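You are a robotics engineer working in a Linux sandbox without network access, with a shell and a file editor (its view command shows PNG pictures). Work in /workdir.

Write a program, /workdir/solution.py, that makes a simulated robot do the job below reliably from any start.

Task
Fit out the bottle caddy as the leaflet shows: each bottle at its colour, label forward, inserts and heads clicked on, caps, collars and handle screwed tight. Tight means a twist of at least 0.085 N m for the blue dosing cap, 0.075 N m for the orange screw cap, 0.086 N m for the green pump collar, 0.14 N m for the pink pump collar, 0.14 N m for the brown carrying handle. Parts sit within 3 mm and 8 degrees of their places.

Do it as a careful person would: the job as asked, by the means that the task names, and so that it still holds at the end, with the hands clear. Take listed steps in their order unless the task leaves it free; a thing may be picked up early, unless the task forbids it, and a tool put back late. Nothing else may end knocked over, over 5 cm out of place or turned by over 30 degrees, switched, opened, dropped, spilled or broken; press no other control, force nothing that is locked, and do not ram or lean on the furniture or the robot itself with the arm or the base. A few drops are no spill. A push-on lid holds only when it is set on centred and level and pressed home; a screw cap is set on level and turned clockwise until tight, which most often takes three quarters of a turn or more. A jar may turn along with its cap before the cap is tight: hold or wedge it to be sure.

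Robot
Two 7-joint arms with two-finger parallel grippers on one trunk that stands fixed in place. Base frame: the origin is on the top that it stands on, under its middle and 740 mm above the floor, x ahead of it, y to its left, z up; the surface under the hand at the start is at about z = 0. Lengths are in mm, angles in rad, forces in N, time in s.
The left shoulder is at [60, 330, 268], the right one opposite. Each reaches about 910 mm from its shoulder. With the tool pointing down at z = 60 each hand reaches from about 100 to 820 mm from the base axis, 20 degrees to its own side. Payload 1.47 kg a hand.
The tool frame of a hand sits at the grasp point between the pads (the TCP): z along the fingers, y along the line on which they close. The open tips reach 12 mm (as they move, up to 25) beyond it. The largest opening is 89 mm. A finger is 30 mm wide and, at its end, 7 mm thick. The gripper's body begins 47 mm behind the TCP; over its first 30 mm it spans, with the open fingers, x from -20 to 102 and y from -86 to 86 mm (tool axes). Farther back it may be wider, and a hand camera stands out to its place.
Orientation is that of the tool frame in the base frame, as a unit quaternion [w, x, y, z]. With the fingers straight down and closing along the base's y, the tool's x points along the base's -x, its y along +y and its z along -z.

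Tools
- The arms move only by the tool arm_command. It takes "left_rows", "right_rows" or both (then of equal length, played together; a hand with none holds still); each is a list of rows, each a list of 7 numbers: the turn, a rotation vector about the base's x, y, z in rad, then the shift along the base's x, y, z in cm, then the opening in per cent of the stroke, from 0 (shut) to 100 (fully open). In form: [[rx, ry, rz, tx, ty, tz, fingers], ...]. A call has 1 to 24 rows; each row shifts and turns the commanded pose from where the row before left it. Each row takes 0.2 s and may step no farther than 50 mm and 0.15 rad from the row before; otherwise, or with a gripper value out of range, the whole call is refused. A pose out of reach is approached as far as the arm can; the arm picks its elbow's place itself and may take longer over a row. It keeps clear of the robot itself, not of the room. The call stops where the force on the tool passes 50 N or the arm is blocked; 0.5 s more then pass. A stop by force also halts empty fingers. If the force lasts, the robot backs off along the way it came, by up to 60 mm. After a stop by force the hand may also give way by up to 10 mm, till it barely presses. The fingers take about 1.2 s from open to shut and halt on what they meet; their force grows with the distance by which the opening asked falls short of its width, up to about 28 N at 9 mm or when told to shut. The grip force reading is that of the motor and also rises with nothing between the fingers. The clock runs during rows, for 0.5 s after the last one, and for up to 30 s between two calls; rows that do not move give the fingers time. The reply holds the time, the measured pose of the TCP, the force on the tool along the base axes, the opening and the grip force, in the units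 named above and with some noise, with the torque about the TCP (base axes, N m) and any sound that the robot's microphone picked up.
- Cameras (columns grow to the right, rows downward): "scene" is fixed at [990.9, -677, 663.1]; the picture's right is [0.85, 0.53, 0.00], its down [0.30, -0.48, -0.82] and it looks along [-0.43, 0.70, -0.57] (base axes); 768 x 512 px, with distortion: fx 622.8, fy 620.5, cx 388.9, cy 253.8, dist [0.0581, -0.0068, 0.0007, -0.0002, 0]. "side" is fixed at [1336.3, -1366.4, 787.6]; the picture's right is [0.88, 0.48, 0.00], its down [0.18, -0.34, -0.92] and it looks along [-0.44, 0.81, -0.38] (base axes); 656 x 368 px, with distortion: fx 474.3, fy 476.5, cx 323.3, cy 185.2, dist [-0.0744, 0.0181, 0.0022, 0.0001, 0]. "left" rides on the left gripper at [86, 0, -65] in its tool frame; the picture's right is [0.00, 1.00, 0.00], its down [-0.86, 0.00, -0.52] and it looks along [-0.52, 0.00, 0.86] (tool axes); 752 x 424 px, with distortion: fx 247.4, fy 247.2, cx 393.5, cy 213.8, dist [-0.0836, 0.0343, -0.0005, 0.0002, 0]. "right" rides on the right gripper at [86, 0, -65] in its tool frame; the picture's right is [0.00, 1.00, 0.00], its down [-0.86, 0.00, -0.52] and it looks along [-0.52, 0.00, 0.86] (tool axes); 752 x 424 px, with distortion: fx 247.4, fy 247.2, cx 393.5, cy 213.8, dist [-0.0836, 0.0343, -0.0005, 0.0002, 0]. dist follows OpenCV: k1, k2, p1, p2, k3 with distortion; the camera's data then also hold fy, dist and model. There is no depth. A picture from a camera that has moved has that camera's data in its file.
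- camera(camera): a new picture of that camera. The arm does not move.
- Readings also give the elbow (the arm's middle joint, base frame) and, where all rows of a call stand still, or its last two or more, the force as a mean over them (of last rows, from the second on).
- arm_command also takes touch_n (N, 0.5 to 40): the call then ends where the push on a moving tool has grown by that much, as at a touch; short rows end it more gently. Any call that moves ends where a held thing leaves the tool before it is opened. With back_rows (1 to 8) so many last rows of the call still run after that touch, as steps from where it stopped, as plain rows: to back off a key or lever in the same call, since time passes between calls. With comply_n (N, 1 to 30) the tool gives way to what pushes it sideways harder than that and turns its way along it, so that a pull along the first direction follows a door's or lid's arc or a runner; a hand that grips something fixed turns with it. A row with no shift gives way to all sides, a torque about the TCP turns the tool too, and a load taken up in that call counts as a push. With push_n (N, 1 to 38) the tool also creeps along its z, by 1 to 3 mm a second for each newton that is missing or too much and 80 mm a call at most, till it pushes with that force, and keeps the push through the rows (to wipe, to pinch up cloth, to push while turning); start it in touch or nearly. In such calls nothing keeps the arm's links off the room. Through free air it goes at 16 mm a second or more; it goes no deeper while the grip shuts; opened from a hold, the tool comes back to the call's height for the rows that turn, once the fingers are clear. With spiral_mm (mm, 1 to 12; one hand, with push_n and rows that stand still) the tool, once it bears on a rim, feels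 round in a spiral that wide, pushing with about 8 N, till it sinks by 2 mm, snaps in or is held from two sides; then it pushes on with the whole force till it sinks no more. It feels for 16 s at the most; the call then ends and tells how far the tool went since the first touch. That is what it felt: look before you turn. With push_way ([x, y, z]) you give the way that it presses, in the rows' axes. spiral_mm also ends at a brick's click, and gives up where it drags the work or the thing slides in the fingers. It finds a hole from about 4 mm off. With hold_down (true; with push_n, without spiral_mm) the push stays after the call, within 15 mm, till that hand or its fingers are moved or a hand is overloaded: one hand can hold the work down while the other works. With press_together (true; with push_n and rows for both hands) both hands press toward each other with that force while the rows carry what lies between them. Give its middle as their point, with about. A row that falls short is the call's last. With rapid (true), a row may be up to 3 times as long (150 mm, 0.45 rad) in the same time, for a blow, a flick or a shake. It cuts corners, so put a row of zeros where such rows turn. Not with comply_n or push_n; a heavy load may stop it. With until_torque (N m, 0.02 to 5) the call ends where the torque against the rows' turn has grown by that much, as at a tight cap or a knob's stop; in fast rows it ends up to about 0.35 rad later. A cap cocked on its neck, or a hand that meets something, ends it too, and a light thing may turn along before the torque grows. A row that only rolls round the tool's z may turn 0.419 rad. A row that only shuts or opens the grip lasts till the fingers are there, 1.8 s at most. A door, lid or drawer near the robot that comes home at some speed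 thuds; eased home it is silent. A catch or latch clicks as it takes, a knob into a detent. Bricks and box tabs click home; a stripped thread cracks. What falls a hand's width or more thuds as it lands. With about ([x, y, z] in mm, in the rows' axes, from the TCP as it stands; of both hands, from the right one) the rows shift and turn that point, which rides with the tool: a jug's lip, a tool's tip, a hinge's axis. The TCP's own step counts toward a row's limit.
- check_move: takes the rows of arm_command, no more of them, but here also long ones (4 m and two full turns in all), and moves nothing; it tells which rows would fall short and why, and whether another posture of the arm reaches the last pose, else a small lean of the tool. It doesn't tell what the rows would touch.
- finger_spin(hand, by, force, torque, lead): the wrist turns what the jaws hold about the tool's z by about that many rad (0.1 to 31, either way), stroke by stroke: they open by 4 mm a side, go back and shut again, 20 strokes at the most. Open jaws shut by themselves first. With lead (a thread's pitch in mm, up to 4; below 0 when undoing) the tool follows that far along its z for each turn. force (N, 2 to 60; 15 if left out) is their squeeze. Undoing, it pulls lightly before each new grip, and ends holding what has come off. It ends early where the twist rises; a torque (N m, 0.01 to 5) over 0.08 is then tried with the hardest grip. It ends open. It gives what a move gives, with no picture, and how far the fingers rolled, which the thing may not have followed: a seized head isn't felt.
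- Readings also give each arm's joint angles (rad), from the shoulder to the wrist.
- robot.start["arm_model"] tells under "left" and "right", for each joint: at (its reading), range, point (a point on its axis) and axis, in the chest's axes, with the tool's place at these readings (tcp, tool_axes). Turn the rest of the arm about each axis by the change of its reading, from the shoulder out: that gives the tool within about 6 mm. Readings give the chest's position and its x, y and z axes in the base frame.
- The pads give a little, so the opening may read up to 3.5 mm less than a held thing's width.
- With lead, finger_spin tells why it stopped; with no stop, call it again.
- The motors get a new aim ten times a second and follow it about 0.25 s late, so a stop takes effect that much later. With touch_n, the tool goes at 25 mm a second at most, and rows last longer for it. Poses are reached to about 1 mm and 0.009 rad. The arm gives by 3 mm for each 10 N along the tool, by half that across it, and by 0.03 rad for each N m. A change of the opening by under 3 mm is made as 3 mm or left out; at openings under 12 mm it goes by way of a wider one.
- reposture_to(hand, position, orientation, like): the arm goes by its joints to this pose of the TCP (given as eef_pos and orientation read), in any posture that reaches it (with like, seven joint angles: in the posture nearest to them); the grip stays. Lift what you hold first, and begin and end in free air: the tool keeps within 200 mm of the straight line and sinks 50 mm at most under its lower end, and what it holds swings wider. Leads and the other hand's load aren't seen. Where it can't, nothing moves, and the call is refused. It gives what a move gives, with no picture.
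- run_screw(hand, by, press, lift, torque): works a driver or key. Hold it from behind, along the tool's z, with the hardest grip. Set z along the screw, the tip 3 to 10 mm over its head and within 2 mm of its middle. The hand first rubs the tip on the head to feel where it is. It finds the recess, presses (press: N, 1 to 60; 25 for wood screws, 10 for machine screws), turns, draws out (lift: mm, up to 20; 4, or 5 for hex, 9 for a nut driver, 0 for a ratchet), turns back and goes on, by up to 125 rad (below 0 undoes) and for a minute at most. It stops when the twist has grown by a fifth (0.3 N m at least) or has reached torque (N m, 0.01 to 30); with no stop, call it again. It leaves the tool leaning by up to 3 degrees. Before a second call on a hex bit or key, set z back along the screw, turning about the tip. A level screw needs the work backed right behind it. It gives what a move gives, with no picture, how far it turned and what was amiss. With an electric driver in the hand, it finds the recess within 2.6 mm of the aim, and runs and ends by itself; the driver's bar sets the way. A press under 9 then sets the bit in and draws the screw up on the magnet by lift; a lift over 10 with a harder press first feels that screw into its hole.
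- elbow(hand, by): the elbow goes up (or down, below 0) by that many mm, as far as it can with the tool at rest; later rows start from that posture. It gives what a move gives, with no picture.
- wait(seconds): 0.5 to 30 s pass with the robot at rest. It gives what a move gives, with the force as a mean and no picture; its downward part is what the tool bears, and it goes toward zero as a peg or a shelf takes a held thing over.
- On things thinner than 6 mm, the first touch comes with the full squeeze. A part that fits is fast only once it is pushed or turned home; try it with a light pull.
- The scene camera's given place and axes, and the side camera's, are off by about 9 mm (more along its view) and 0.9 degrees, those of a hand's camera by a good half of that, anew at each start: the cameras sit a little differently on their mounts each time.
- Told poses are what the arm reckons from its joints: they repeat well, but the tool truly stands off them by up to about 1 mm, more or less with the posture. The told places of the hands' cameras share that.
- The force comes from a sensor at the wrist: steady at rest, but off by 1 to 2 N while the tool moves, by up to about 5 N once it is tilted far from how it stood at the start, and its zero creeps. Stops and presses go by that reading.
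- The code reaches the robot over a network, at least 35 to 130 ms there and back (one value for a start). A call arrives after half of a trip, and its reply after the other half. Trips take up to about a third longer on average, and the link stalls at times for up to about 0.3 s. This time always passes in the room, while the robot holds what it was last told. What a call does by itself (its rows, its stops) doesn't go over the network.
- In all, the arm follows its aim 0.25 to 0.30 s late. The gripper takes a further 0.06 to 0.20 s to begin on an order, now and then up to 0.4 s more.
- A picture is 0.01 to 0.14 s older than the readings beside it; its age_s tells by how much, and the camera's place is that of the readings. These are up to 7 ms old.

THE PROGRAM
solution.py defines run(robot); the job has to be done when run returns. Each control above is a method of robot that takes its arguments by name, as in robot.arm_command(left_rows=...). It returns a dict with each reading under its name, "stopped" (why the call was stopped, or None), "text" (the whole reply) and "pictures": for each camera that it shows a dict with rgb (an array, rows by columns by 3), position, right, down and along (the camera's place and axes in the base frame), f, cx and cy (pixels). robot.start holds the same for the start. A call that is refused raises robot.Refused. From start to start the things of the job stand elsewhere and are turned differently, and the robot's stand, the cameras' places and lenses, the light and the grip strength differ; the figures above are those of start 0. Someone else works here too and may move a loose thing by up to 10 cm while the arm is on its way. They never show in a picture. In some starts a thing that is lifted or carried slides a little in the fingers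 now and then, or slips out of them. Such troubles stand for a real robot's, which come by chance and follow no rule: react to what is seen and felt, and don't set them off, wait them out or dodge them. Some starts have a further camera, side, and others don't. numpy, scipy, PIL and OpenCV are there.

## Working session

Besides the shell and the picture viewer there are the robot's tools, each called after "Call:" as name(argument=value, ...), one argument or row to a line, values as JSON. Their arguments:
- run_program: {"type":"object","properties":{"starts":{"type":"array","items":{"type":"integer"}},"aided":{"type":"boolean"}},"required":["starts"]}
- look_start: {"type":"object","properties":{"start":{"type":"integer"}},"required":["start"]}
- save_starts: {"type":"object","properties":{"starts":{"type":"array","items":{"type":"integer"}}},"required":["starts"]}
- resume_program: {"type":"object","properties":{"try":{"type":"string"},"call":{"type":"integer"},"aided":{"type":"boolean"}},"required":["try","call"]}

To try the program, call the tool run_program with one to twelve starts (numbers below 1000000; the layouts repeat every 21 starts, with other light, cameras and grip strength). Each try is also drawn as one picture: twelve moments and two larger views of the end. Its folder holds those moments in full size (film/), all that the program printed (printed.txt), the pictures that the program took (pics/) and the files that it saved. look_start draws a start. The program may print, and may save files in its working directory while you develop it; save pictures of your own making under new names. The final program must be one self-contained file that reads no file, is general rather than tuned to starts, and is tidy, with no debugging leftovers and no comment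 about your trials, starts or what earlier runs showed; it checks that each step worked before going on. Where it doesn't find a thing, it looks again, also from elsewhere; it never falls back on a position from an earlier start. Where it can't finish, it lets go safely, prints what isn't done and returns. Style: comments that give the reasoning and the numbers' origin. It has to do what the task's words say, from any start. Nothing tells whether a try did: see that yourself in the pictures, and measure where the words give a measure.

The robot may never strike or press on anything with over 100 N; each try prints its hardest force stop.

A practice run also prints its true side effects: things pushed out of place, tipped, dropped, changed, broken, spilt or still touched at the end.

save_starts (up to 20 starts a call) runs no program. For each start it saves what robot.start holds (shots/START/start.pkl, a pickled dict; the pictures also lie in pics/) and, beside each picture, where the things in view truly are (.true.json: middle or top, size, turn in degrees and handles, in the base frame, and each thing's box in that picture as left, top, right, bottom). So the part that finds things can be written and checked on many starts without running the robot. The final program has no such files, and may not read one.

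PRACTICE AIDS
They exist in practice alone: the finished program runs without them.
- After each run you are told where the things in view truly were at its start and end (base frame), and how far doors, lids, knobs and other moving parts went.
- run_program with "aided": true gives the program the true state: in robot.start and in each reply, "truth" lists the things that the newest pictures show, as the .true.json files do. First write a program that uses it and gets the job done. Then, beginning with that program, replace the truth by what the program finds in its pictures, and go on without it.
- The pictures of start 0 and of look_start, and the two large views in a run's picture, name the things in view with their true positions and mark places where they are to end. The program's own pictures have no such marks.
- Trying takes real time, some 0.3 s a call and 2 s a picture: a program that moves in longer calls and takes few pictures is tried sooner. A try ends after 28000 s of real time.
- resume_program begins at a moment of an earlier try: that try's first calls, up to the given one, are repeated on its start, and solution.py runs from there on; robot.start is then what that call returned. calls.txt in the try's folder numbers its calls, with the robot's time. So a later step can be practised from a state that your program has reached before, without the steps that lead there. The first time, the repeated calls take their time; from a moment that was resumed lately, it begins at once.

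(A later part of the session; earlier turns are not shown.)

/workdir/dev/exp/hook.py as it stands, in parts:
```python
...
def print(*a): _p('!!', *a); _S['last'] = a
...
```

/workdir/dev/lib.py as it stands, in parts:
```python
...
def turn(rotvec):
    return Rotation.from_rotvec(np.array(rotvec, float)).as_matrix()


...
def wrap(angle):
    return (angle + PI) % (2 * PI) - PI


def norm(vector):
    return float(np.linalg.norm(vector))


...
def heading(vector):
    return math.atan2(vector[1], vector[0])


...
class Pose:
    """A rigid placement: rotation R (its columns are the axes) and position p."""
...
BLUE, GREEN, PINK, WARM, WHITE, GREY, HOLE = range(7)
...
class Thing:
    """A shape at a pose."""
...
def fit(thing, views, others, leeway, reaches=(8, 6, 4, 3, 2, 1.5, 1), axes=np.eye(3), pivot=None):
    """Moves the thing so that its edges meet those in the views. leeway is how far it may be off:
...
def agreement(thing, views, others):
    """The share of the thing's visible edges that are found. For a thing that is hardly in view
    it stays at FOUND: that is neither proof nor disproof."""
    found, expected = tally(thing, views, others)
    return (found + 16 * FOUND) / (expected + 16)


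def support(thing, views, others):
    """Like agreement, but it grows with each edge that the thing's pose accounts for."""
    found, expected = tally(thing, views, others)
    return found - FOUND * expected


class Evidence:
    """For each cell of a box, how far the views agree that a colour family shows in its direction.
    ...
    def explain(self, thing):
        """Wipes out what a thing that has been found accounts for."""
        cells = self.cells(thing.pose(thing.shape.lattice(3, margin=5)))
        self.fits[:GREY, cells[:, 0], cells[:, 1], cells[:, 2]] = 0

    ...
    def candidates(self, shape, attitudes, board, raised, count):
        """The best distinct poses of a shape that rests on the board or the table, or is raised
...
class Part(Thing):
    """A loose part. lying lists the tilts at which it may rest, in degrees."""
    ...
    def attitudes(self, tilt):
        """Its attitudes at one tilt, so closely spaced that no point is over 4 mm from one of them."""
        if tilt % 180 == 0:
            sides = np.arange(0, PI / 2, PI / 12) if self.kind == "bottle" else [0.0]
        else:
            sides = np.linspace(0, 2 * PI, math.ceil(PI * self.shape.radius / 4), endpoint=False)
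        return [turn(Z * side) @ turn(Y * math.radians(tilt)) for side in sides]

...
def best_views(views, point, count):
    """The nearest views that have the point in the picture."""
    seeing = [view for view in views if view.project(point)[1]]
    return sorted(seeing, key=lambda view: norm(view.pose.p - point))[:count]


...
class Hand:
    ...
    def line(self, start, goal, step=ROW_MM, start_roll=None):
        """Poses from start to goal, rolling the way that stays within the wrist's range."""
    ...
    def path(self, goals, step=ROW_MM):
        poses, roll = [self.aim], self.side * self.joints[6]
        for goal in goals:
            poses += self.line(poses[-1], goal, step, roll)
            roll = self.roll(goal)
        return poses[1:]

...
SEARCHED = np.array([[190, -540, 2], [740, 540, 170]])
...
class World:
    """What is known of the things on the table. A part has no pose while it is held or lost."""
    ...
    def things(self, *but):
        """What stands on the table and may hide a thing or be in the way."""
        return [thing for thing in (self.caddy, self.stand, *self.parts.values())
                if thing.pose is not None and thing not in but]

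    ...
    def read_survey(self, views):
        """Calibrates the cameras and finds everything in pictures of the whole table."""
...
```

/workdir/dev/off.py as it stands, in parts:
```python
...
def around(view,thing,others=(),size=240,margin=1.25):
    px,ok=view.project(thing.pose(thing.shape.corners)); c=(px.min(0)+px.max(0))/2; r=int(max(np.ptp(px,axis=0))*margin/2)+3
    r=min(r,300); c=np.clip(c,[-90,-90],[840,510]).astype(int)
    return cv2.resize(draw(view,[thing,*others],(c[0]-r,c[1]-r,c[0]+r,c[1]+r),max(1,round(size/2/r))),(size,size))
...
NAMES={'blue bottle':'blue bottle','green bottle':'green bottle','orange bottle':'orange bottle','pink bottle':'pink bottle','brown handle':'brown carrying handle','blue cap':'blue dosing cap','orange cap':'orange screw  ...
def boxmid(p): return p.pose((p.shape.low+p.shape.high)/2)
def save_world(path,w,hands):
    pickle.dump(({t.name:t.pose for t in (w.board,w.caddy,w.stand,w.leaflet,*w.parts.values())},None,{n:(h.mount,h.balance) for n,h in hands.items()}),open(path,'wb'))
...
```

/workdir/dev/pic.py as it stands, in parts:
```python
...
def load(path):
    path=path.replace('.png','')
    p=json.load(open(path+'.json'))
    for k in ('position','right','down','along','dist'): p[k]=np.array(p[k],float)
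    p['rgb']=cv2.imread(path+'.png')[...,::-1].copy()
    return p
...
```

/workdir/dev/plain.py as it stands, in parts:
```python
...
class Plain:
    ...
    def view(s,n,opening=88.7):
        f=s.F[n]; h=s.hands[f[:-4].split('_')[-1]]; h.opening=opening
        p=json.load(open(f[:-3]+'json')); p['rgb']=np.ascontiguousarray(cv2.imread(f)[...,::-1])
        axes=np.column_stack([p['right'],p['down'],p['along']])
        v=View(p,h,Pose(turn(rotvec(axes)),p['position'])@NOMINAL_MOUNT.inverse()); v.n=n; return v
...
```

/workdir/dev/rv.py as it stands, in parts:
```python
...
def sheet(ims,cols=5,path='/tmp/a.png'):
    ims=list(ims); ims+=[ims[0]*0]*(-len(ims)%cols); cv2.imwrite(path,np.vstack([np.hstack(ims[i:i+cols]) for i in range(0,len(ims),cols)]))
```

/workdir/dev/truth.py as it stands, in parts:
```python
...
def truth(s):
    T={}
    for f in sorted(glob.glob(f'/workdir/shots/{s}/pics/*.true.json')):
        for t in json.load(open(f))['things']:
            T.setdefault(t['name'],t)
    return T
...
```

```bash
cd /workdir/dev; cat > /tmp/d2.py <<'E'
import sys; sys.path.insert(0,'/workdir/dev')
from rv import *
views,w,ev=pickle.load(open('/tmp/d1.pkl','rb'))
part=w.parts['pink pump']
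for th in w.things(part): ev.explain(th)
others=w.things(part)
for tilt in (0,80):
    for sc,pose in ev.candidates(part.shape,part.attitudes(tilt),w.board,6,8):
        body=Thing('b',part.shape,pose)
        near = best_views(views, body.middle, 8)
        fit(body, near, others, [6, 6, 3, 0.2, 0.2, 0.2], (8, 6, 4, 3))
        a=fit(body, near, others, [3, 3, 3, 0.2, 0.2, 0.2], (3, 2, 1.5, 1))
        print(tilt,round(sc,3),pose(part.shape.middle),pose.axis,'->',round(a,2),round(support(body,near,others),1),body.middle,body.pose.axis)
# truth-like
for yaw in np.radians(np.arange(0,360,15)):
    R=turn(Z*yaw)@turn(Y*np.radians(83))
    pose=Pose(R,np.array([430,316,26])-R@part.shape.middle)
    body=Thing('b',part.shape,pose); near = best_views(views, body.middle, 8)
    if agreement(body,near,others)>0.1 or abs(np.degrees(yaw)-225)<16:
        a=fit(body, near, others, [6, 6, 3, 0.2, 0.2, 0.2], (8, 6, 4, 3,2,1))
        print(np.degrees(yaw),a,support(body,near,others),body.middle,body.pose.axis)
        if a>0.3: good=body.pose
ims=[]
for c in (WHITE,PINK):
    im=ev.fits[c,30:100,180:250,1:12].max(axis=2)
    ims.append(cv2.resize((im*255).astype(np.uint8),None,fx=8,fy=8,interpolation=cv2.INTER_NEAREST))
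cv2.imwrite('/tmp/a.png',np.hstack(ims))
pickle.dump(good,open('/tmp/good.pkl','wb'))
E
python /tmp/d2.py
```

```text
0 0.25 [ 224. -316.   60.] [0. 0. 1.] -> 0.06 -281.4 [ 217.83 -314.68   60.52] [0.1  0.01 1.  ]
0 0.124 [ 188. -288.   56.] [0. 0. 1.] -> 0.09 -326.4 [ 189.71 -288.39   57.32] [0.15 0.03 0.99]
0 0.114 [ 224. -288.   60.] [0. 0. 1.] -> 0.04 -596.4 [ 218.5  -290.91   58.08] [0.04 0.07 1.  ]
80 0.239 [389.56 216.49  24.84] [0.9  0.41 0.17] -> 0.06 -1180.7 [387.77 219.38  23.99] [0.92 0.38 0.13]
80 0.226 [402.16 214.34  24.84] [0.64 0.74 0.17] -> 0.06 -1182.3 [402.24 218.59  19.58] [0.63 0.72 0.3 ]
80 0.224 [439.89 306.57  24.84] [-0.97 -0.14  0.17] -> 0.1 -850.3 [436.59 308.03  25.46] [-0.98 -0.17  0.13]
80 0.223 [383.93 224.    24.84] [0.98 0.   0.17] -> 0.06 -1130.5 [383.4  222.41  22.17] [0.97 0.06 0.25]
80 0.222 [422.   213.93  24.84] [0.   0.98 0.17] -> 0.06 -1137.2 [414.47 214.01  22.56] [0.16 0.98 0.09]
80 0.222 [432.07 228.    24.84] [-0.98  0.    0.17] -> 0.08 -992.8 [431.14 233.73  21.03] [-0.99 -0.12  0.12]
80 0.219 [400.11 301.43  24.84] [0.97 0.14 0.17] -> 0.08 -1050.3 [397.07 301.21  24.81] [0.97 0.17 0.15]
80 0.219 [431.77 284.8   24.84] [-0.53  0.83  0.17] -> 0.1 -767.7 [423.76 286.2   23.19] [-0.45  0.82  0.36]
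195.0 0.14652339790127644 -621.7135447896034 [429.14 317.35  27.92] [-0.93 -0.35  0.05]
210.00000000000003 0.2851920559030544 -69.53457453260648 [428.9 315.4  30. ] [-0.77 -0.62  0.17]
225.0 0.35429169964095875 254.15624374464528 [429.02 315.12  30.14] [-0.74 -0.67  0.1 ]
239.99999999999997 0.21192748796059377 -414.2679614978766 [429.42 314.24  28.96] [-0.64 -0.77  0.09]
```

View /tmp/a.png

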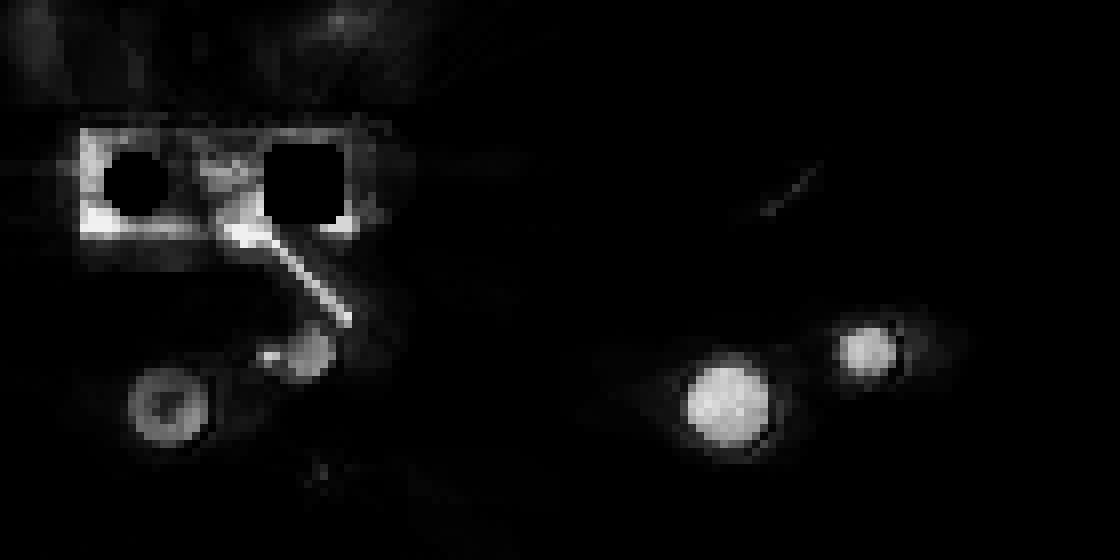

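```bash
cd /workdir; ls runs | tr '\n' ' '; echo; sed -n 60,80p runs/033_start15/log.txt | cut -c1-130; sed -n 60,80p runs/039_start120/log.txt | cut -c1-130; cat dev/t_survey.py; cat dev/plain.py
```

```text
003_start0 004_start0 005_start11 006_start11 007_start1 008_start12 008_start14 008_start15 008_start29 009_start11 010_start11 011_start11 012_start11 013_start11 014_start11 015_start11 016_start11 017_start11 018_start11 019_start0 019_start1 019_start10 019_start2 019_start3 019_start4 019_start5 019_start6 019_start7 019_start8 019_start9 020_start11 020_start12 020_start13 020_start14 020_start15 020_start16 020_start17 020_start18 020_start19 020_start20 021_start1 021_start11 021_start2 022_start1 022_start14 022_start16 023_start2 023_start6 024_start2 024_start6 025_start1 025_start2 025_start6 026_start6 027_start1 027_start2 027_start6 028_start6 029_start6 030_start0 030_start12 030_start13 030_start3 030_start4 030_start5 030_start7 030_start8 031_start12 031_start13 031_start18 031_start3 031_start30 031_start35 031_start38 031_start7 032_start10 032_start11 032_start14 032_start15 032_start16 032_start17 032_start18 032_start9 033_start10 033_start14 033_start15 033_start16 033_start17 033_start19 033_start20 033_start24 033_start33 033_start34 034_start16 034_start20 034_start34 034_start43 034_start44 034_start45 034_start46 034_start47 034_start49 034_start54 035_start63 035_start69 035_start71 035_start72 035_start73 035_start74 035_start77 035_start78 035_start80 035_start81 036_start105 036_start106 036_start107 036_start108 036_start109 036_start110 036_start111 036_start112 036_start113 036_start114 038_start111 039_start115 039_start116 039_start117 039_start118 039_start119 039_start120 039_start121 039_start122 039_start123 039_start124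 
.  59 80s camera left
.  60 83s l arm 12  [463.3 340.8 230.3] F [0.3 0.0 -0.2] Tz0.000 o88.9 j1 0.61 j7 -2.20 
.  61 84s l arm 1  [463.1 340.5 230.1] F [0.3 -0.1 -0.2] Tz0.000 o88.9 j1 0.60 j7 -2.20 
.  62 84s camera left
<  62 84s search blue bottle board 0.55 [352.9 -368.8 21.3] t90.3 y142.9 err[-0.3 -0.1 -1.1] t90/90 y-25/-25 age0
<  62 84s search green bottle board 0.64 [500.3 -184.7 6.7] t0.4 y0.8 err[0.1 0.2 -1.2] t0/0 y91/90 age0
<  62 84s search orange bottle board 0.70 [457.7 -340.1 7.4] t0.4 y-90.8 err[-0.2 0.1 -0.6] t0/0 y-1/-1 age0
<  62 84s search pink bottle board 0.61 [399.7 -183.9 7.1] t0.5 y0.9 err[0.0 0.7 -0.8] t1/0 y91/90 age0
<  62 84s search brown handle board 0.61 [684.8 33.9 10.9] t84.2 y140.4 err[-1.0 0.3 -0.5] t84/84 y-142/5 age0
<  62 84s search blue cap board 0.67 [608.6 -312.2 6.5] t1.3 y3.1 err[-0.1 0.5 -2.4] t1/0 y93/-19 age0
<  62 84s search orange cap board 0.78 [550.9 -112.0 7.1] t0.4 y-3.3 err[-0.0 -0.0 -1.3] t0/0 y87/12 age0
<  62 84s search pink collar board 0.48 [511.2 261.4 7.7] t0.8 y5.2 err[0.3 -0.7 -0.6] t1/0 y95/-110 age0
<  62 84s search green collar board 0.71 [636.6 249.4 8.1] t1.5 y5.6 err[-0.2 -0.6 -0.2] t1/0 y96/167 age0
<  62 84s search pink pump board 0.66 [471.2 352.5 20.4] t83.6 y-85.7 err[0.9 -0.4 0.5] t84/83 y-47/-46 age0
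<  62 84s search green pump board 0.68 [399.7 245.1 15.1] t0.6 y2.5 err[0.2 -0.3 -0.9] t1/0 y93/90 age0
<  62 84s search pink head board 0.42 [483.9 331.8 8.0] t3.7 y-81.9 err[0.1 -0.8 -0.1] t4/0 y8/8 age0
<  62 84s search green head board 0.61 [534.7 340.6 7.4] t2.7 y-2.7 err[-0.4 -0.7 -1.0] t3/0 y87/85 age0
<  62 84s search blue insert board 0.60 [652.1 -0.7 6.8] t35.0 y-4.4 err[0.2 0.4 0.4] t35/35 y87/110 age0
<  62 84s search orange insert board 0.59 [563.9 71.8 8.0] t0.6 y0.0 err[-0.1 -0.1 0.1] t1/0 y90/90 age0
## 62 84s green bottle cpu 65
>  62 84s examine green bottle
.  59 84s l arm 1  [520.0 344.3 229.5] F [0.0 -0.1 0.0] Tz0.010 o88.8 j1 0.44 j7 -0.73 
.  60 84s camera left
.  61 87s l arm 12  [463.0 340.3 229.7] F [-0.3 -0.1 0.1] Tz0.010 o88.8 j1 0.62 j7 -2.19 
.  62 88s l arm 1  [463.2 340.5 229.7] F [-0.2 0.1 0.0] Tz0.020 o88.8 j1 0.62 j7 -2.19 
.  63 88s camera left
<  63 88s search blue bottle board 0.52 [350.9 -371.8 21.2] t90.6 y119.6 err[-0.9 -0.3 -1.5] t91/90 y-25/-25 age0
<  63 88s search green bottle board 0.65 [499.2 -185.2 7.0] t0.1 y-0.3 err[-0.7 -0.3 -0.9] t0/0 y90/90 age0
<  63 88s search orange bottle board 0.65 [456.7 -340.7 7.0] t0.6 y-90.8 err[-1.0 -0.3 -0.9] t1/0 y-1/-1 age0
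<  63 88s search pink bottle board 0.59 [398.9 -184.5 7.0] t0.4 y0.8 err[-0.7 0.2 -0.9] t0/0 y91/90 age0
<  63 88s search brown handle board 0.60 [685.1 34.0 9.9] t84.2 y174.4 err[-0.7 0.4 -1.4] t84/84 y-141/5 age0
<  63 88s search blue cap board 0.63 [607.6 -313.1 6.9] t1.8 y2.3 err[-0.9 -0.2 -2.0] t2/0 y92/-19 age0
<  63 88s search orange cap board 0.67 [550.7 -112.3 6.7] t0.7 y-6.2 err[-0.4 -0.2 -1.6] t1/0 y84/12 age0
<  63 88s search pink collar board 0.43 [511.2 261.8 7.4] t0.4 y-1.8 err[0.2 -0.2 -0.9] t0/0 y88/-110 age0
<  63 88s search green collar board 0.74 [636.7 249.5 7.4] t1.2 y123.4 err[-0.1 -0.4 -0.9] t1/0 y-147/167 age0
<  63 88s search pink pump board 0.09 [506.8 254.6 10.3] t82.2 y98.9 err[60.1 -9.6 -8.3] t82/83 y-162/-46 age0
<  63 88s search green pump board 0.61 [400.0 245.0 15.1] t0.2 y-5.5 err[0.2 0.0 -0.9] t0/0 y84/90 age0
<  63 88s search pink head board 0.40 [484.2 332.7 7.7] t1.2 y-82.1 err[0.0 -0.1 -0.5] t1/0 y8/8 age0
<  63 88s search green head board 0.61 [535.1 340.8 7.1] t1.0 y1.3 err[0.6 -0.3 -1.2] t1/0 y91/85 age0
<  63 88s search blue insert board 0.44 [652.1 -0.7 5.2] t34.6 y26.7 err[0.1 0.1 -1.1] t35/35 y108/110 age0
<  63 88s search orange insert board 0.44 [564.0 72.2 7.5] t1.7 y-0.2 err[-0.2 0.0 -0.4] t2/0 y90/90 age0
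## 63 88s green bottle cpu 74
from off import *
import resource
_s=lib.Part.search
def _s2(self,*a):
    self.score=_s(self,*a); return self.score
lib.Part.search=_s2
for s in map(int,sys.argv[1:]):
    hands,views=load_views(s); w=World(); t=time.time(); w.read_survey(views); T=truth(s); line=[]
    for n,p in w.parts.items():
        tr=T[NAMES[n]]
        if p.pose is None: line.append('%s NONE %.2f;'%(n,p.score)); continue
        d=boxmid(p)-tr['centre']; dt=np.degrees(p.pose.tilt)-tr['tilt']
        dy=np.degrees(wrap(heading(p.pose.R[:,1])-np.radians(tr['yaw']))) if p.kind in('bottle','head') and tr['tilt']<5 else 0
        if norm(d)>3.2 or abs(dt)>7 or p.score<0.42 or abs(dy)>6: line.append('%s %.2f %s t%.0f y%.0f;'%(n[0]+n.split()[1][:3],p.score,d.round(0),dt,dy))
    save_world(f'/workdir/dev/cache/w{s}.pkl',w,hands)
    print(s,'%.0fs %dMB'%(time.time()-t,resource.getrusage(0).ru_maxrss/1024),*line,flush=True)
"""replay of a plain run from its pictures"""
from off import *
import json
class Plain:
    def __init__(s,run):
        s.dir=glob.glob('/workdir/runs/'+run+'*')[0]; s.hands={n:FakeHand(n) for n in('left','right')}
        pics=iter(sorted((f for f in glob.glob(s.dir+'/pics/*.png') if not f.split('/')[-1].startswith('000')),key=lambda f:int(f.split('/')[-1].split('_')[0])))
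        s.F={int(l.split()[0]):next(pics) for l in open(s.dir+'/calls.txt') if l.split()[3]=='camera'}
    def view(s,n,opening=88.7):
        f=s.F[n]; h=s.hands[f[:-4].split('_')[-1]]; h.opening=opening
        p=json.load(open(f[:-3]+'json')); p['rgb']=np.ascontiguousarray(cv2.imread(f)[...,::-1])
        axes=np.column_stack([p['right'],p['down'],p['along']])
        v=View(p,h,Pose(turn(rotvec(axes)),p['position'])@NOMINAL_MOUNT.inverse()); v.n=n; return v
    def views(s,a,b,opening=88.7): return [s.view(n,opening) for n in s.F if a<=n<=b]
    def world(s):
        path='/workdir/dev/cache/plain_'+s.dir.split('/')[-1]+'.pkl'; w=World()
        if not glob.glob(path):
            w.read_survey([s.view(n) for n in list(s.F)[:16]]); save_world(path,w,s.hands)
        P,_,m=pickle.load(open(path,'rb'))
        for t in (w.board,w.caddy,w.stand,w.leaflet,*w.parts.values()): t.pose=P[t.name]
        for n,h in s.hands.items(): h.mount,h.balance=m[n]
        return w
def fit_up_to(w,kinds):
    for k in kinds:
        for p in w.parts.values():
            if p.kind==k: p.pose=w.seat(p); w.fitted.append(p)
def sheet(ims,cols=5,path='/tmp/a.png'):
    ims=list(ims); ims+=[ims[0]*0]*(-len(ims)%cols); cv2.imwrite(path,np.vstack([np.hstack(ims[i:i+cols]) for i in range(0,len(ims),cols)]))
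```

```bash
cd /workdir/dev; nproc; free -m | head -2; df -h /tmp /workdir | tail -2; for d in ../runs/03*; do echo -n "$(basename $d):$(ls $d/pics 2>/dev/null| wc -l) "; done; echo; cat > /tmp/d3.py <<'E'
import sys; sys.path.insert(0,'/workdir/dev')
from rv import *
views,w,ev=pickle.load(open('/tmp/d1.pkl','rb'))
part=w.parts['pink pump']; others=w.things(part)
R=turn(Z*np.radians(-137))@turn(Y*np.radians(83))
body=Thing('b',part.shape,Pose(R,np.array([430.3,316,25.6])-R@part.shape.middle))
near = best_views(views, body.middle, 8)
print(agreement(body,near,others))
print(fit(body, near, others, [3, 3, 3, 0.2, 0.2, 0.2], (3, 2, 1.5, 1)),support(body,near,others),body.middle,body.pose.axis)
sheet([around(v,body,[],300,1.3) for v in near],4)
E
python /tmp/d3.py
```

```text
2
               total        used        free      shared  buff/cache   available
Mem:            3984         529        3090          13         635        3455
/dev/vda        252G  8.2G   73G  11% /
/dev/vda        252G  8.2G   73G  11% /
030_start0:0 030_start12:0 030_start13:0 030_start3:0 030_start4:0 030_start5:0 030_start7:0 030_start8:0 031_start12:0 031_start13:0 031_start18:0 031_start3:0 031_start30:0 031_start35:0 031_start38:0 031_start7:0 032_start10:0 032_start11:0 032_start14:0 032_start15:0 032_start16:0 032_start17:0 032_start18:0 032_start9:0 033_start10:534 033_start14:570 033_start15:574 033_start16:320 033_start17:554 033_start19:592 033_start20:570 033_start24:560 033_start33:556 033_start34:532 034_start16:480 034_start20:564 034_start34:628 034_start43:526 034_start44:526 034_start45:582 034_start46:494 034_start47:512 034_start49:528 034_start54:514 035_start63:530 035_start69:476 035_start71:480 035_start72:500 035_start73:528 035_start74:488 035_start77:566 035_start78:548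 035_start80:594 035_start81:542 036_start105:508 036_start106:526 036_start107:520 036_start108:564 036_start109:478 036_start110:490 036_start111:536 036_start112:538 036_start113:568 036_start114:500 038_start111:74 039_start115:536 039_start116:472 039_start117:508 039_start118:568 039_start119:562 039_start120:506 039_start121:504 039_start122:578 039_start123:508 039_start124:584 
0.19204899681734486
0.36219600749445247 288.00833242730687 [428.98 316.11  26.76] [-0.73 -0.68  0.12]
```

View /tmp/a.png

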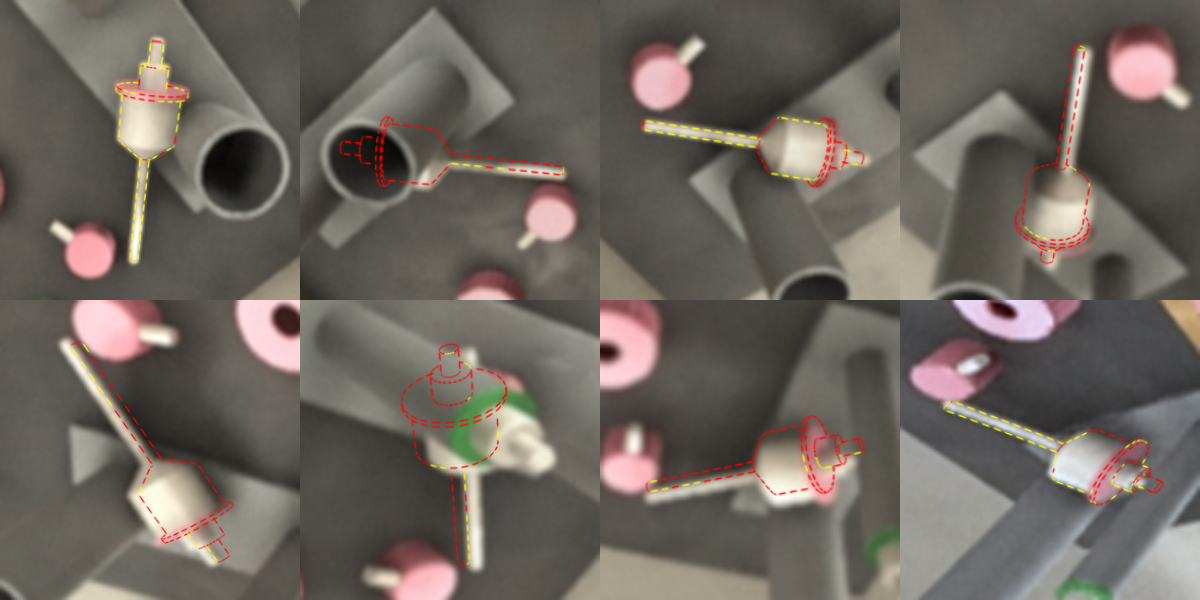

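```bash
cd /workdir/dev; pkill -f layouts.py; cat > surveys.py <<'E'
"""cache of calibrated surveys of all runs with pictures: python surveys.py make | test"""
from rv import *
from plain import Plain
import os, sys
RUNS=[d.split('/')[-1] for d in sorted(glob.glob('/workdir/runs/0[3-9]*')) if len(glob.glob(d+'/pics/*.png'))>100 and not d.split('/')[-1].startswith('038')]
def first16(run):
    P=Plain(run); return P.hands,[P.view(n) for n in list(P.F)[:16]]
def truth_of(run):
    s=int(run.split('start')[1])%21
    return truth(s)
def check(run,w,scores=None):
    T=truth_of(run); line=[]
    for n,p in w.parts.items():
        tr=T.get(NAMES[n])
        if tr is None: continue
        if p.pose is None: line.append('%s NONE %.2f;'%(n,p.score)); continue
        d=boxmid(p)-tr['centre']; dt=np.degrees(p.pose.tilt)-tr['tilt']
        dy=np.degrees(wrap(heading(p.pose.R[:,1])-np.radians(tr['yaw']))) if p.kind in('bottle','head') and tr['tilt']<5 else 0
        if norm(d)>4 or abs(dt)>9 or p.score<0.33 or abs(dy)>9: line.append('%s %.2f %s t%.0f y%.0f;'%(n[0]+n.split()[1][:3],p.score,d.round(0),dt,dy))
    return line
_s=lib.Part.search
def _s2(self,*a):
    self.score=_s(self,*a); return self.score
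lib.Part.search=_s2
if __name__=='__main__':
    k,n=map(int,sys.argv[1:3]); only=sys.argv[3:]
    for run in [r for r in RUNS if not only or r in only][k::n]:
        hands,views=first16(run); w=World(); t=time.time(); w.read_survey(views)
        save_world(f'/workdir/dev/cache/sv_{run}.pkl',w,hands)
        print(run,'%.0fs'%(time.time()-t),*check(run,w),flush=True)
E
time python surveys.py 0 1 039_start120; cat truth.py | head -20
```

```text
039_start120 62s bbot 0.52 [-2. -3. -1.] t1 y0; pink pump NONE 0.09;
import json,glob,pickle
def truth(s):
    T={}
    for f in sorted(glob.glob(f'/workdir/shots/{s}/pics/*.true.json')):
        for t in json.load(open(f))['things']:
            T.setdefault(t['name'],t)
    return T
def start(s): return pickle.load(open(f'/workdir/shots/{s}/start.pkl','rb'))
real	1m2.575s
user	1m3.041s
sys	0m0.527s
```

```bash
cd /workdir/dev; cat >> surveys.py <<'E'
def cached(run):
    hands,views=first16(run); w=World(); P,_,m=pickle.load(open(f'/workdir/dev/cache/sv_{run}.pkl','rb'))
    for t in (w.board,w.caddy,w.stand,w.leaflet,*w.parts.values()): t.pose=P[t.name]
    for n,h in hands.items(): h.mount,h.balance=m[n]
    return w,hands,views
E
cat > /tmp/d1.py <<'E'
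import sys; sys.path.insert(0,'/workdir/dev')
from surveys import *
w,hands,views=cached('039_start120')
ev=Evidence(views,*SEARCHED)
pickle.dump((views,w,ev),open('/tmp/d1.pkl','wb'))
E
python /tmp/d1.py; python /tmp/d2.py; python /tmp/d3.py
```

```text
0 0.127 [ 224. -316.   60.] [0. 0. 1.] -> 0.06 -346.0 [ 218.89 -314.39   60.4 ] [ 0.04 -0.01  1.  ]
0 0.109 [ 220. -228.   56.] [0. 0. 1.] -> 0.12 -448.8 [ 220.2  -227.99   55.41] [-0.05  0.01  1.  ]
80 0.308 [439.89 306.57  24.84] [-0.97 -0.14  0.17] -> 0.14 -705.9 [435.39 307.83  24.03] [-0.96 -0.22  0.18]
80 0.306 [431.66 315.84  24.84] [-0.74 -0.64  0.17] -> 0.67 1736.5 [430.76 316.42  26.44] [-0.73 -0.67  0.12]
80 0.294 [399.93 300.    24.84] [0.98 0.   0.17] -> 0.1 -967.5 [398.83 299.13  27.16] [0.98 0.11 0.16]
80 0.291 [402.8  290.23  24.84] [0.83 0.53 0.17] -> 0.18 -576.2 [398.61 290.11  26.93] [0.81 0.59 0.07]
80 0.286 [429.51 283.56  24.84] [-0.41  0.9   0.17] -> 0.12 -727.6 [424.2  282.55  20.53] [-0.33  0.9   0.29]
80 0.286 [439.34 294.91  24.84] [-0.94  0.28  0.17] -> 0.1 -893.6 [435.99 298.51  22.21] [-0.94  0.26  0.22]
80 0.273 [439.66 288.16  24.84] [-0.74  0.64  0.17] -> 0.08 -973.3 [433.16 283.27  25.97] [-0.62  0.77  0.15]
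80 0.273 [414.49 283.56  24.84] [0.41 0.9  0.17] -> 0.08 -920.8 [412.65 285.98  23.37] [0.47 0.86 0.21]
0.0 0.122853177314911 -831.5623096470174 [430.57 316.2   26.17] [ 0.99 -0.01  0.11]
14.999999999999998 0.12307733906033327 -898.0899692201181 [432.21 316.58  27.03] [0.95 0.26 0.15]
90.0 0.14699783243929831 -777.5797994962973 [430.   315.33  25.49] [0.08 0.97 0.23]
180.0 0.1283577203267265 -640.9882146425385 [428.8  318.38  26.97] [-0.99 -0.11  0.13]
195.0 0.16830643741156986 -559.8451217511218 [429.44 317.54  27.48] [-0.93 -0.38  0.04]
210.00000000000003 0.5182197741113611 1025.6612106806608 [430.72 316.65  26.73] [-0.76 -0.64  0.1 ]
225.0 0.6674154190976505 1733.0757066130598 [430.75 316.43  26.42] [-0.73 -0.67  0.12]
239.99999999999997 0.546831579227448 1177.0550307679007 [431.25 315.82  26.69] [-0.71 -0.69  0.12]
0.5973527962879223
0.667117765162605 1730.785365343777 [430.73 316.38  26.42] [-0.73 -0.67  0.12]
```

```bash
cd /workdir/dev; (python surveys.py 0 2 > /tmp/b0.txt 2>&1 &) ; (python surveys.py 1 2 > /tmp/b1.txt 2>&1 &) ; cat src/45_plan.py
```

```text
# ---------------------------------------------------------------------------------------------
# Choosing grips
# ---------------------------------------------------------------------------------------------

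BACK_OFF = Pose(p=-25 * Z)     # the tool comes to a grip, and leaves it, along its own axis
FLOOR_GAP = 1.5                # what the fingers leave over the board: the arm is true to about 1 mm
Plan = collections.namedtuple("Plan", "hand grip opening end")


class Grip:
    """A way to hold a part. tips is the pose of the tool's axes at the finger tips, in the part's
    frame. Merit is counted in millimetres of clearance that it is worth."""

    def __init__(self, part, tips, merit, lean=None):
        points = tips.inverse()(part.shape.points)
        within = np.min([15 - np.abs(points[:, 0]), -points[:, 2], 40 + points[:, 2]], axis=0)     # the pads' border
        gripped = points[within > 0, 1]
        self.width, middle = np.ptp(gripped), (gripped.max() + gripped.min()) / 2
        self.least_width = np.ptp(points[within > min(3, within.max() / 2), 1])      # should the very border miss
        # In a grip from the side, the open fingers have to pass the whole part.
        self.span = self.width if lean is None else 2 * np.abs(points[:, 1] - middle).max()
        self.tool = tips @ Pose(p=[0, middle, -tip_reach(self.width)])
        self.merit, self.lean = merit, lean
        self.on_nozzle = part.kind == "head" and self.width > 2 * part.shape.high[1] + 0.5

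    def floor_gap(self, part, terrain):
        tool = part.pose @ self.tool
        return min(terrain.floor_gap(tool(gripper_points(round(width)))) for width in (self.width, self.span + 14))


def top_grips(part, terrain):
    """Grips along the part's axis: across a bottle's faces, else at any turn. A head is held
    beside its nozzle, or at need squarely across it, but not askew on it."""
    grips = []
    for spin, higher in itertools.product(range(0, 360, 90 if part.kind == "bottle" else 15), (0, 2.5, 5)):
        grip = Grip(part, Pose(pointing_down(math.radians(spin)), Z * (part.sizes.tips + higher)), -2 * higher)
        grip.merit -= 5 * grip.on_nozzle
        if (part.sizes.tips + higher < part.shape.height - 3 and not (grip.on_nozzle and spin % 180 != 90)
                and grip.floor_gap(part, terrain) > FLOOR_GAP):
            grips.append(grip)
    return grips


def side_grips(part, terrain, low, high):
    """Grips that close level across the part, between two heights on it, with the tool pitched.
    If it is pitched toward the top of a lying part, pitching the other way stands the part up."""
    if 0.14 < part.pose.tilt < 2.7:
        sides, pitches = [heading(part.pose.axis)], [-30, -15, 0, 15, 27, 35, 42, 49, 55]
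    else:
        sides = heading(part.pose.R[:, 0]) + np.arange(0, 2 * PI, PI / 2 if part.kind == "bottle" else PI / 4)
        pitches = [20, 35] if part.pose.tilt < 1 else [35, 49]
    waist = part.pose(Z * np.arange(low, high + 0.5)[:, None])
    heights = np.linspace(low, high, 2 * min(5, 1 + (high - low) // 5) + 1)[1::2]
    grips = []
    for lean, pitch, camera_side in itertools.product(map(toward, sides), np.radians(pitches), (1, -1)):
        R = tool_axes(-math.cos(pitch) * Z - math.sin(pitch) * lean, camera_side * lean)
        for height, across, depth in itertools.product(heights, (-10, -5, 0, 5, 10), (4, 7, 10, 15)):
            tips = Pose(R, part.pose(Z * height) + R @ [across, 0, depth])
            if terrain.floor_gap(tips([[15, 0, 0], [-15, 0, 0]])) < FLOOR_GAP:
                continue
            # A grip is the firmer the longer the line of contact and the deeper it lies in the pads.
            x, _, z = tips.inverse()(waist).T
            inside = np.minimum(15 - np.abs(x), -z)
            merit = 2.5 * math.sqrt(min(smoothstep(inside, 1.5, 5).sum(), 16)) + 0.6 * min(inside.max(), 10)
            grip = Grip(part, part.pose.inverse() @ tips, merit, lean)
            gap = grip.floor_gap(part, terrain)
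            grip.merit += min(gap, 4) - 5 * (part.kind == "head" and grip.width > 2 * part.shape.high[1] + 1.5)
            grip.merit -= 0.4 * (grip.width - grip.least_width)
            gripper = gripper_shape(round(min(STROKE, grip.span + 14)))
            if gap > FLOOR_GAP and gripper.distance(grip.tool.inverse()(part.shape.points[::3])).min() > 5:
                grips.append(grip)
    return grips


def set_downs(part, grip, tilt):
    """Ways to let the part go on the board, tilted so far toward x: (merit, tool pose over the origin).
    The fingers or the camera may meet the board first. A squat part can then be let go a little
    above it and still leaning, by 16 degrees less than it could lean without falling over."""
    spare = math.atan2(np.abs(part.shape.pieces[0].corners[:, 1]).max(), part.shape.middle[2]) - math.radians(16)
    lean = unit(flat(part.pose.axis)) if grip.lean is None else grip.lean
    for extra in np.arange(0, spare, math.radians(6)) if part.squat and grip.lean is not None else [0.0]:
        R = turn(-Z * heading(lean)) @ part.pose.R
        pose = Pose(swing(R[:, 2], turn(Y * (tilt + extra)) @ Z) @ R)
        lowest = pose(part.shape.corners)[:, 2].min()
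        gap = max(0.0, lowest + FLOOR_GAP - (pose @ grip.tool)(gripper_points(round(grip.width)))[:, 2].min())
        tool = (pose @ grip.tool).shifted(Z * (BOARD_TOP + gap - lowest) - flat(pose(part.shape.middle)))
        lean_of_tool = angle_between(tool.axis, -Z)
        if gap <= 6 * part.squat and lean_of_tool < math.radians(58):
            yield -1.2 * gap - 10 * extra - 4 * lean_of_tool ** 2, tool


def free_places(terrain, radius):
    """The free spots of the board, each turned in twelve ways."""
    return [Pose(turn(Z * side), flat(spot)) for spot in terrain.free_spots(radius) for side in np.arange(12) * PI / 6]


def on_places(tool, places):
    return [place @ tool for place in places]


def suits_pitched_grip(hands, terrain, place):
    """Whether a part that lies at the place, with its top toward x, could be taken at 45 degrees."""
    tools = [place @ Pose(tool_axes(-Z - X, side * X), [30, 0, 35]) for side in (1, -1)]
    return any(room(terrain, tool, 50) > 10 and hand.reaches(tool, terrain, 130) for tool in tools for hand in hands)


def on_seat(part, seat, hold):
    """The tool's poses with the part home: one if its front matters, else at every turn."""
    return [seat.spun(spin) @ hold.inverse() for spin in np.arange(1 if part.has_front else 24) * PI / 12]


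def room(terrain, tool, opening):
    """The gripper's clearance at a pose and on its way there."""
    cloud = gripper_points(round(min(STROKE, opening)))
    return min(terrain.clearance(pose(cloud)) for pose in (tool, tool @ BACK_OFF))


def best_end(hand, terrain, tools, opening, rise):
    """The roomiest and easiest of the tool's poses that the hand reaches from that much higher, or None."""
    rooms = [room(terrain, tool, opening) for tool in tools]
    for k in np.argsort([hand.effort(tool) - min(gap, 14) for tool, gap in zip(tools, rooms)]):
        if rooms[k] >= LEAST_ROOM and hand.reaches(tools[k], terrain, rise):
            return tools[k]
    return None


def best_plan(hands, part, terrain, ways, end_terrain):
    """The best hand and grip to take the part with, or None. A way is its merit, a grip, and a
    function that lists the tool's poses at which that grip could end."""
    ranked = []
    for merit, grip, ends in sorted(ways, key=lambda way: -way[0])[:400]:
        tool = part.pose @ grip.tool
        # Less play between the open fingers and the part is worth it only to gain room outside.
        options = [(min(gap, 14) - cost, grip.span + play) for play, cost in ((14, 0), (8, 4))
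                   for gap in [room(terrain, tool, grip.span + play)] if gap >= LEAST_ROOM]
        # A grip that has been tried at this very place has led nowhere; it gets one more chance.
        repeats = sum(norm(tool.p - old.p) < 25 and norm(rotvec(tool.R @ old.R.T)) < 0.4 for old in part.tried)
        if options and repeats < 2 and terrain.clearance(tool(gripper_points(round(grip.width)))) >= LEAST_ROOM / 2:
            worth, opening = max(options)
            ranked += [(merit + worth - 5 * repeats - hand.effort(tool), hand, grip, opening, ends) for hand in hands]
    tries = 0
    for _, hand, grip, opening, ends in sorted(ranked, key=lambda option: -option[0]):
        tool = part.pose @ grip.tool
        if tries < 60 and hand.reaches(tool, terrain, 130):
            tries += 1
            end = best_end(hand, end_terrain, ends(), grip.span + 10, part.lift)
            if end is not None:
                return Plan(hand, grip, opening, end)
    return None


def plan_fitting(hands, world, part):
    """A plan that takes the part straight to its seat, or None."""
    end_terrain = world.terrain(part, *world.stack(part))
    terrain = end_terrain if world.has_entered(part) else world.terrain(part)
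    if part.pose.tilt < 0.7:
        # Held across its nozzle, a head would pivot about it under the push.
        grips = [grip for grip in top_grips(part, terrain) if not grip.on_nozzle]
    elif part.kind == "pump":
        # A pump cannot be stood up, so it goes into the neck in a pitched grip. The pads must end
        # so little below its flange that its body has entered before they meet the neck.
        grips = [grip for grip in side_grips(part, terrain, *part.sizes.waist)
                 if angle_between(grip.tool.axis, -Z) < 1.0
                 and grip.tool(gripper_shape(round(grip.width)).corners)[:, 2].min() > 71]
    else:
        return None
    ways = [(grip.merit, grip, functools.partial(on_seat, part, world.seat(part), grip.tool.inverse()))
            for grip in grips]
    return best_plan(hands, part, terrain, ways, end_terrain)


def plan_setting_down(hands, world, part, tilt):
    """A plan that leaves the part at that tilt on a free spot of the board, or None. A long part
    that stays lying may be taken almost anywhere along it, but a pump by its dip tube only at need."""
    terrain, height = world.terrain(part), round(part.shape.height)
    if part.pose.tilt <= 0.14:
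        waists = [(round(part.sizes.tips), min(height, round(part.sizes.tips) + 20))]
    elif tilt and height > 50:
        waists = [(55, 100), (10, 40)] if part.kind == "pump" else [(10, height - 10)]
    else:
        waists = [part.sizes.waist]
    places = free_places(terrain, part.shape.radius if tilt else part.shape.high[0])
    places = [place for place in places if not tilt or suits_pitched_grip(hands, terrain, place)]

    def best(grips):
        ways = [(grip.merit + merit, grip, functools.partial(on_places, tool, places))
                for grip in grips for merit, tool in set_downs(part, grip, tilt)]
        return best_plan(hands, part, terrain, ways, terrain)

    plan = best(top_grips(part, terrain)) if part.pose.tilt < 0.7 else None
    for waist in waists:
        plan = plan or best(side_grips(part, terrain, *waist))
    return plan
```

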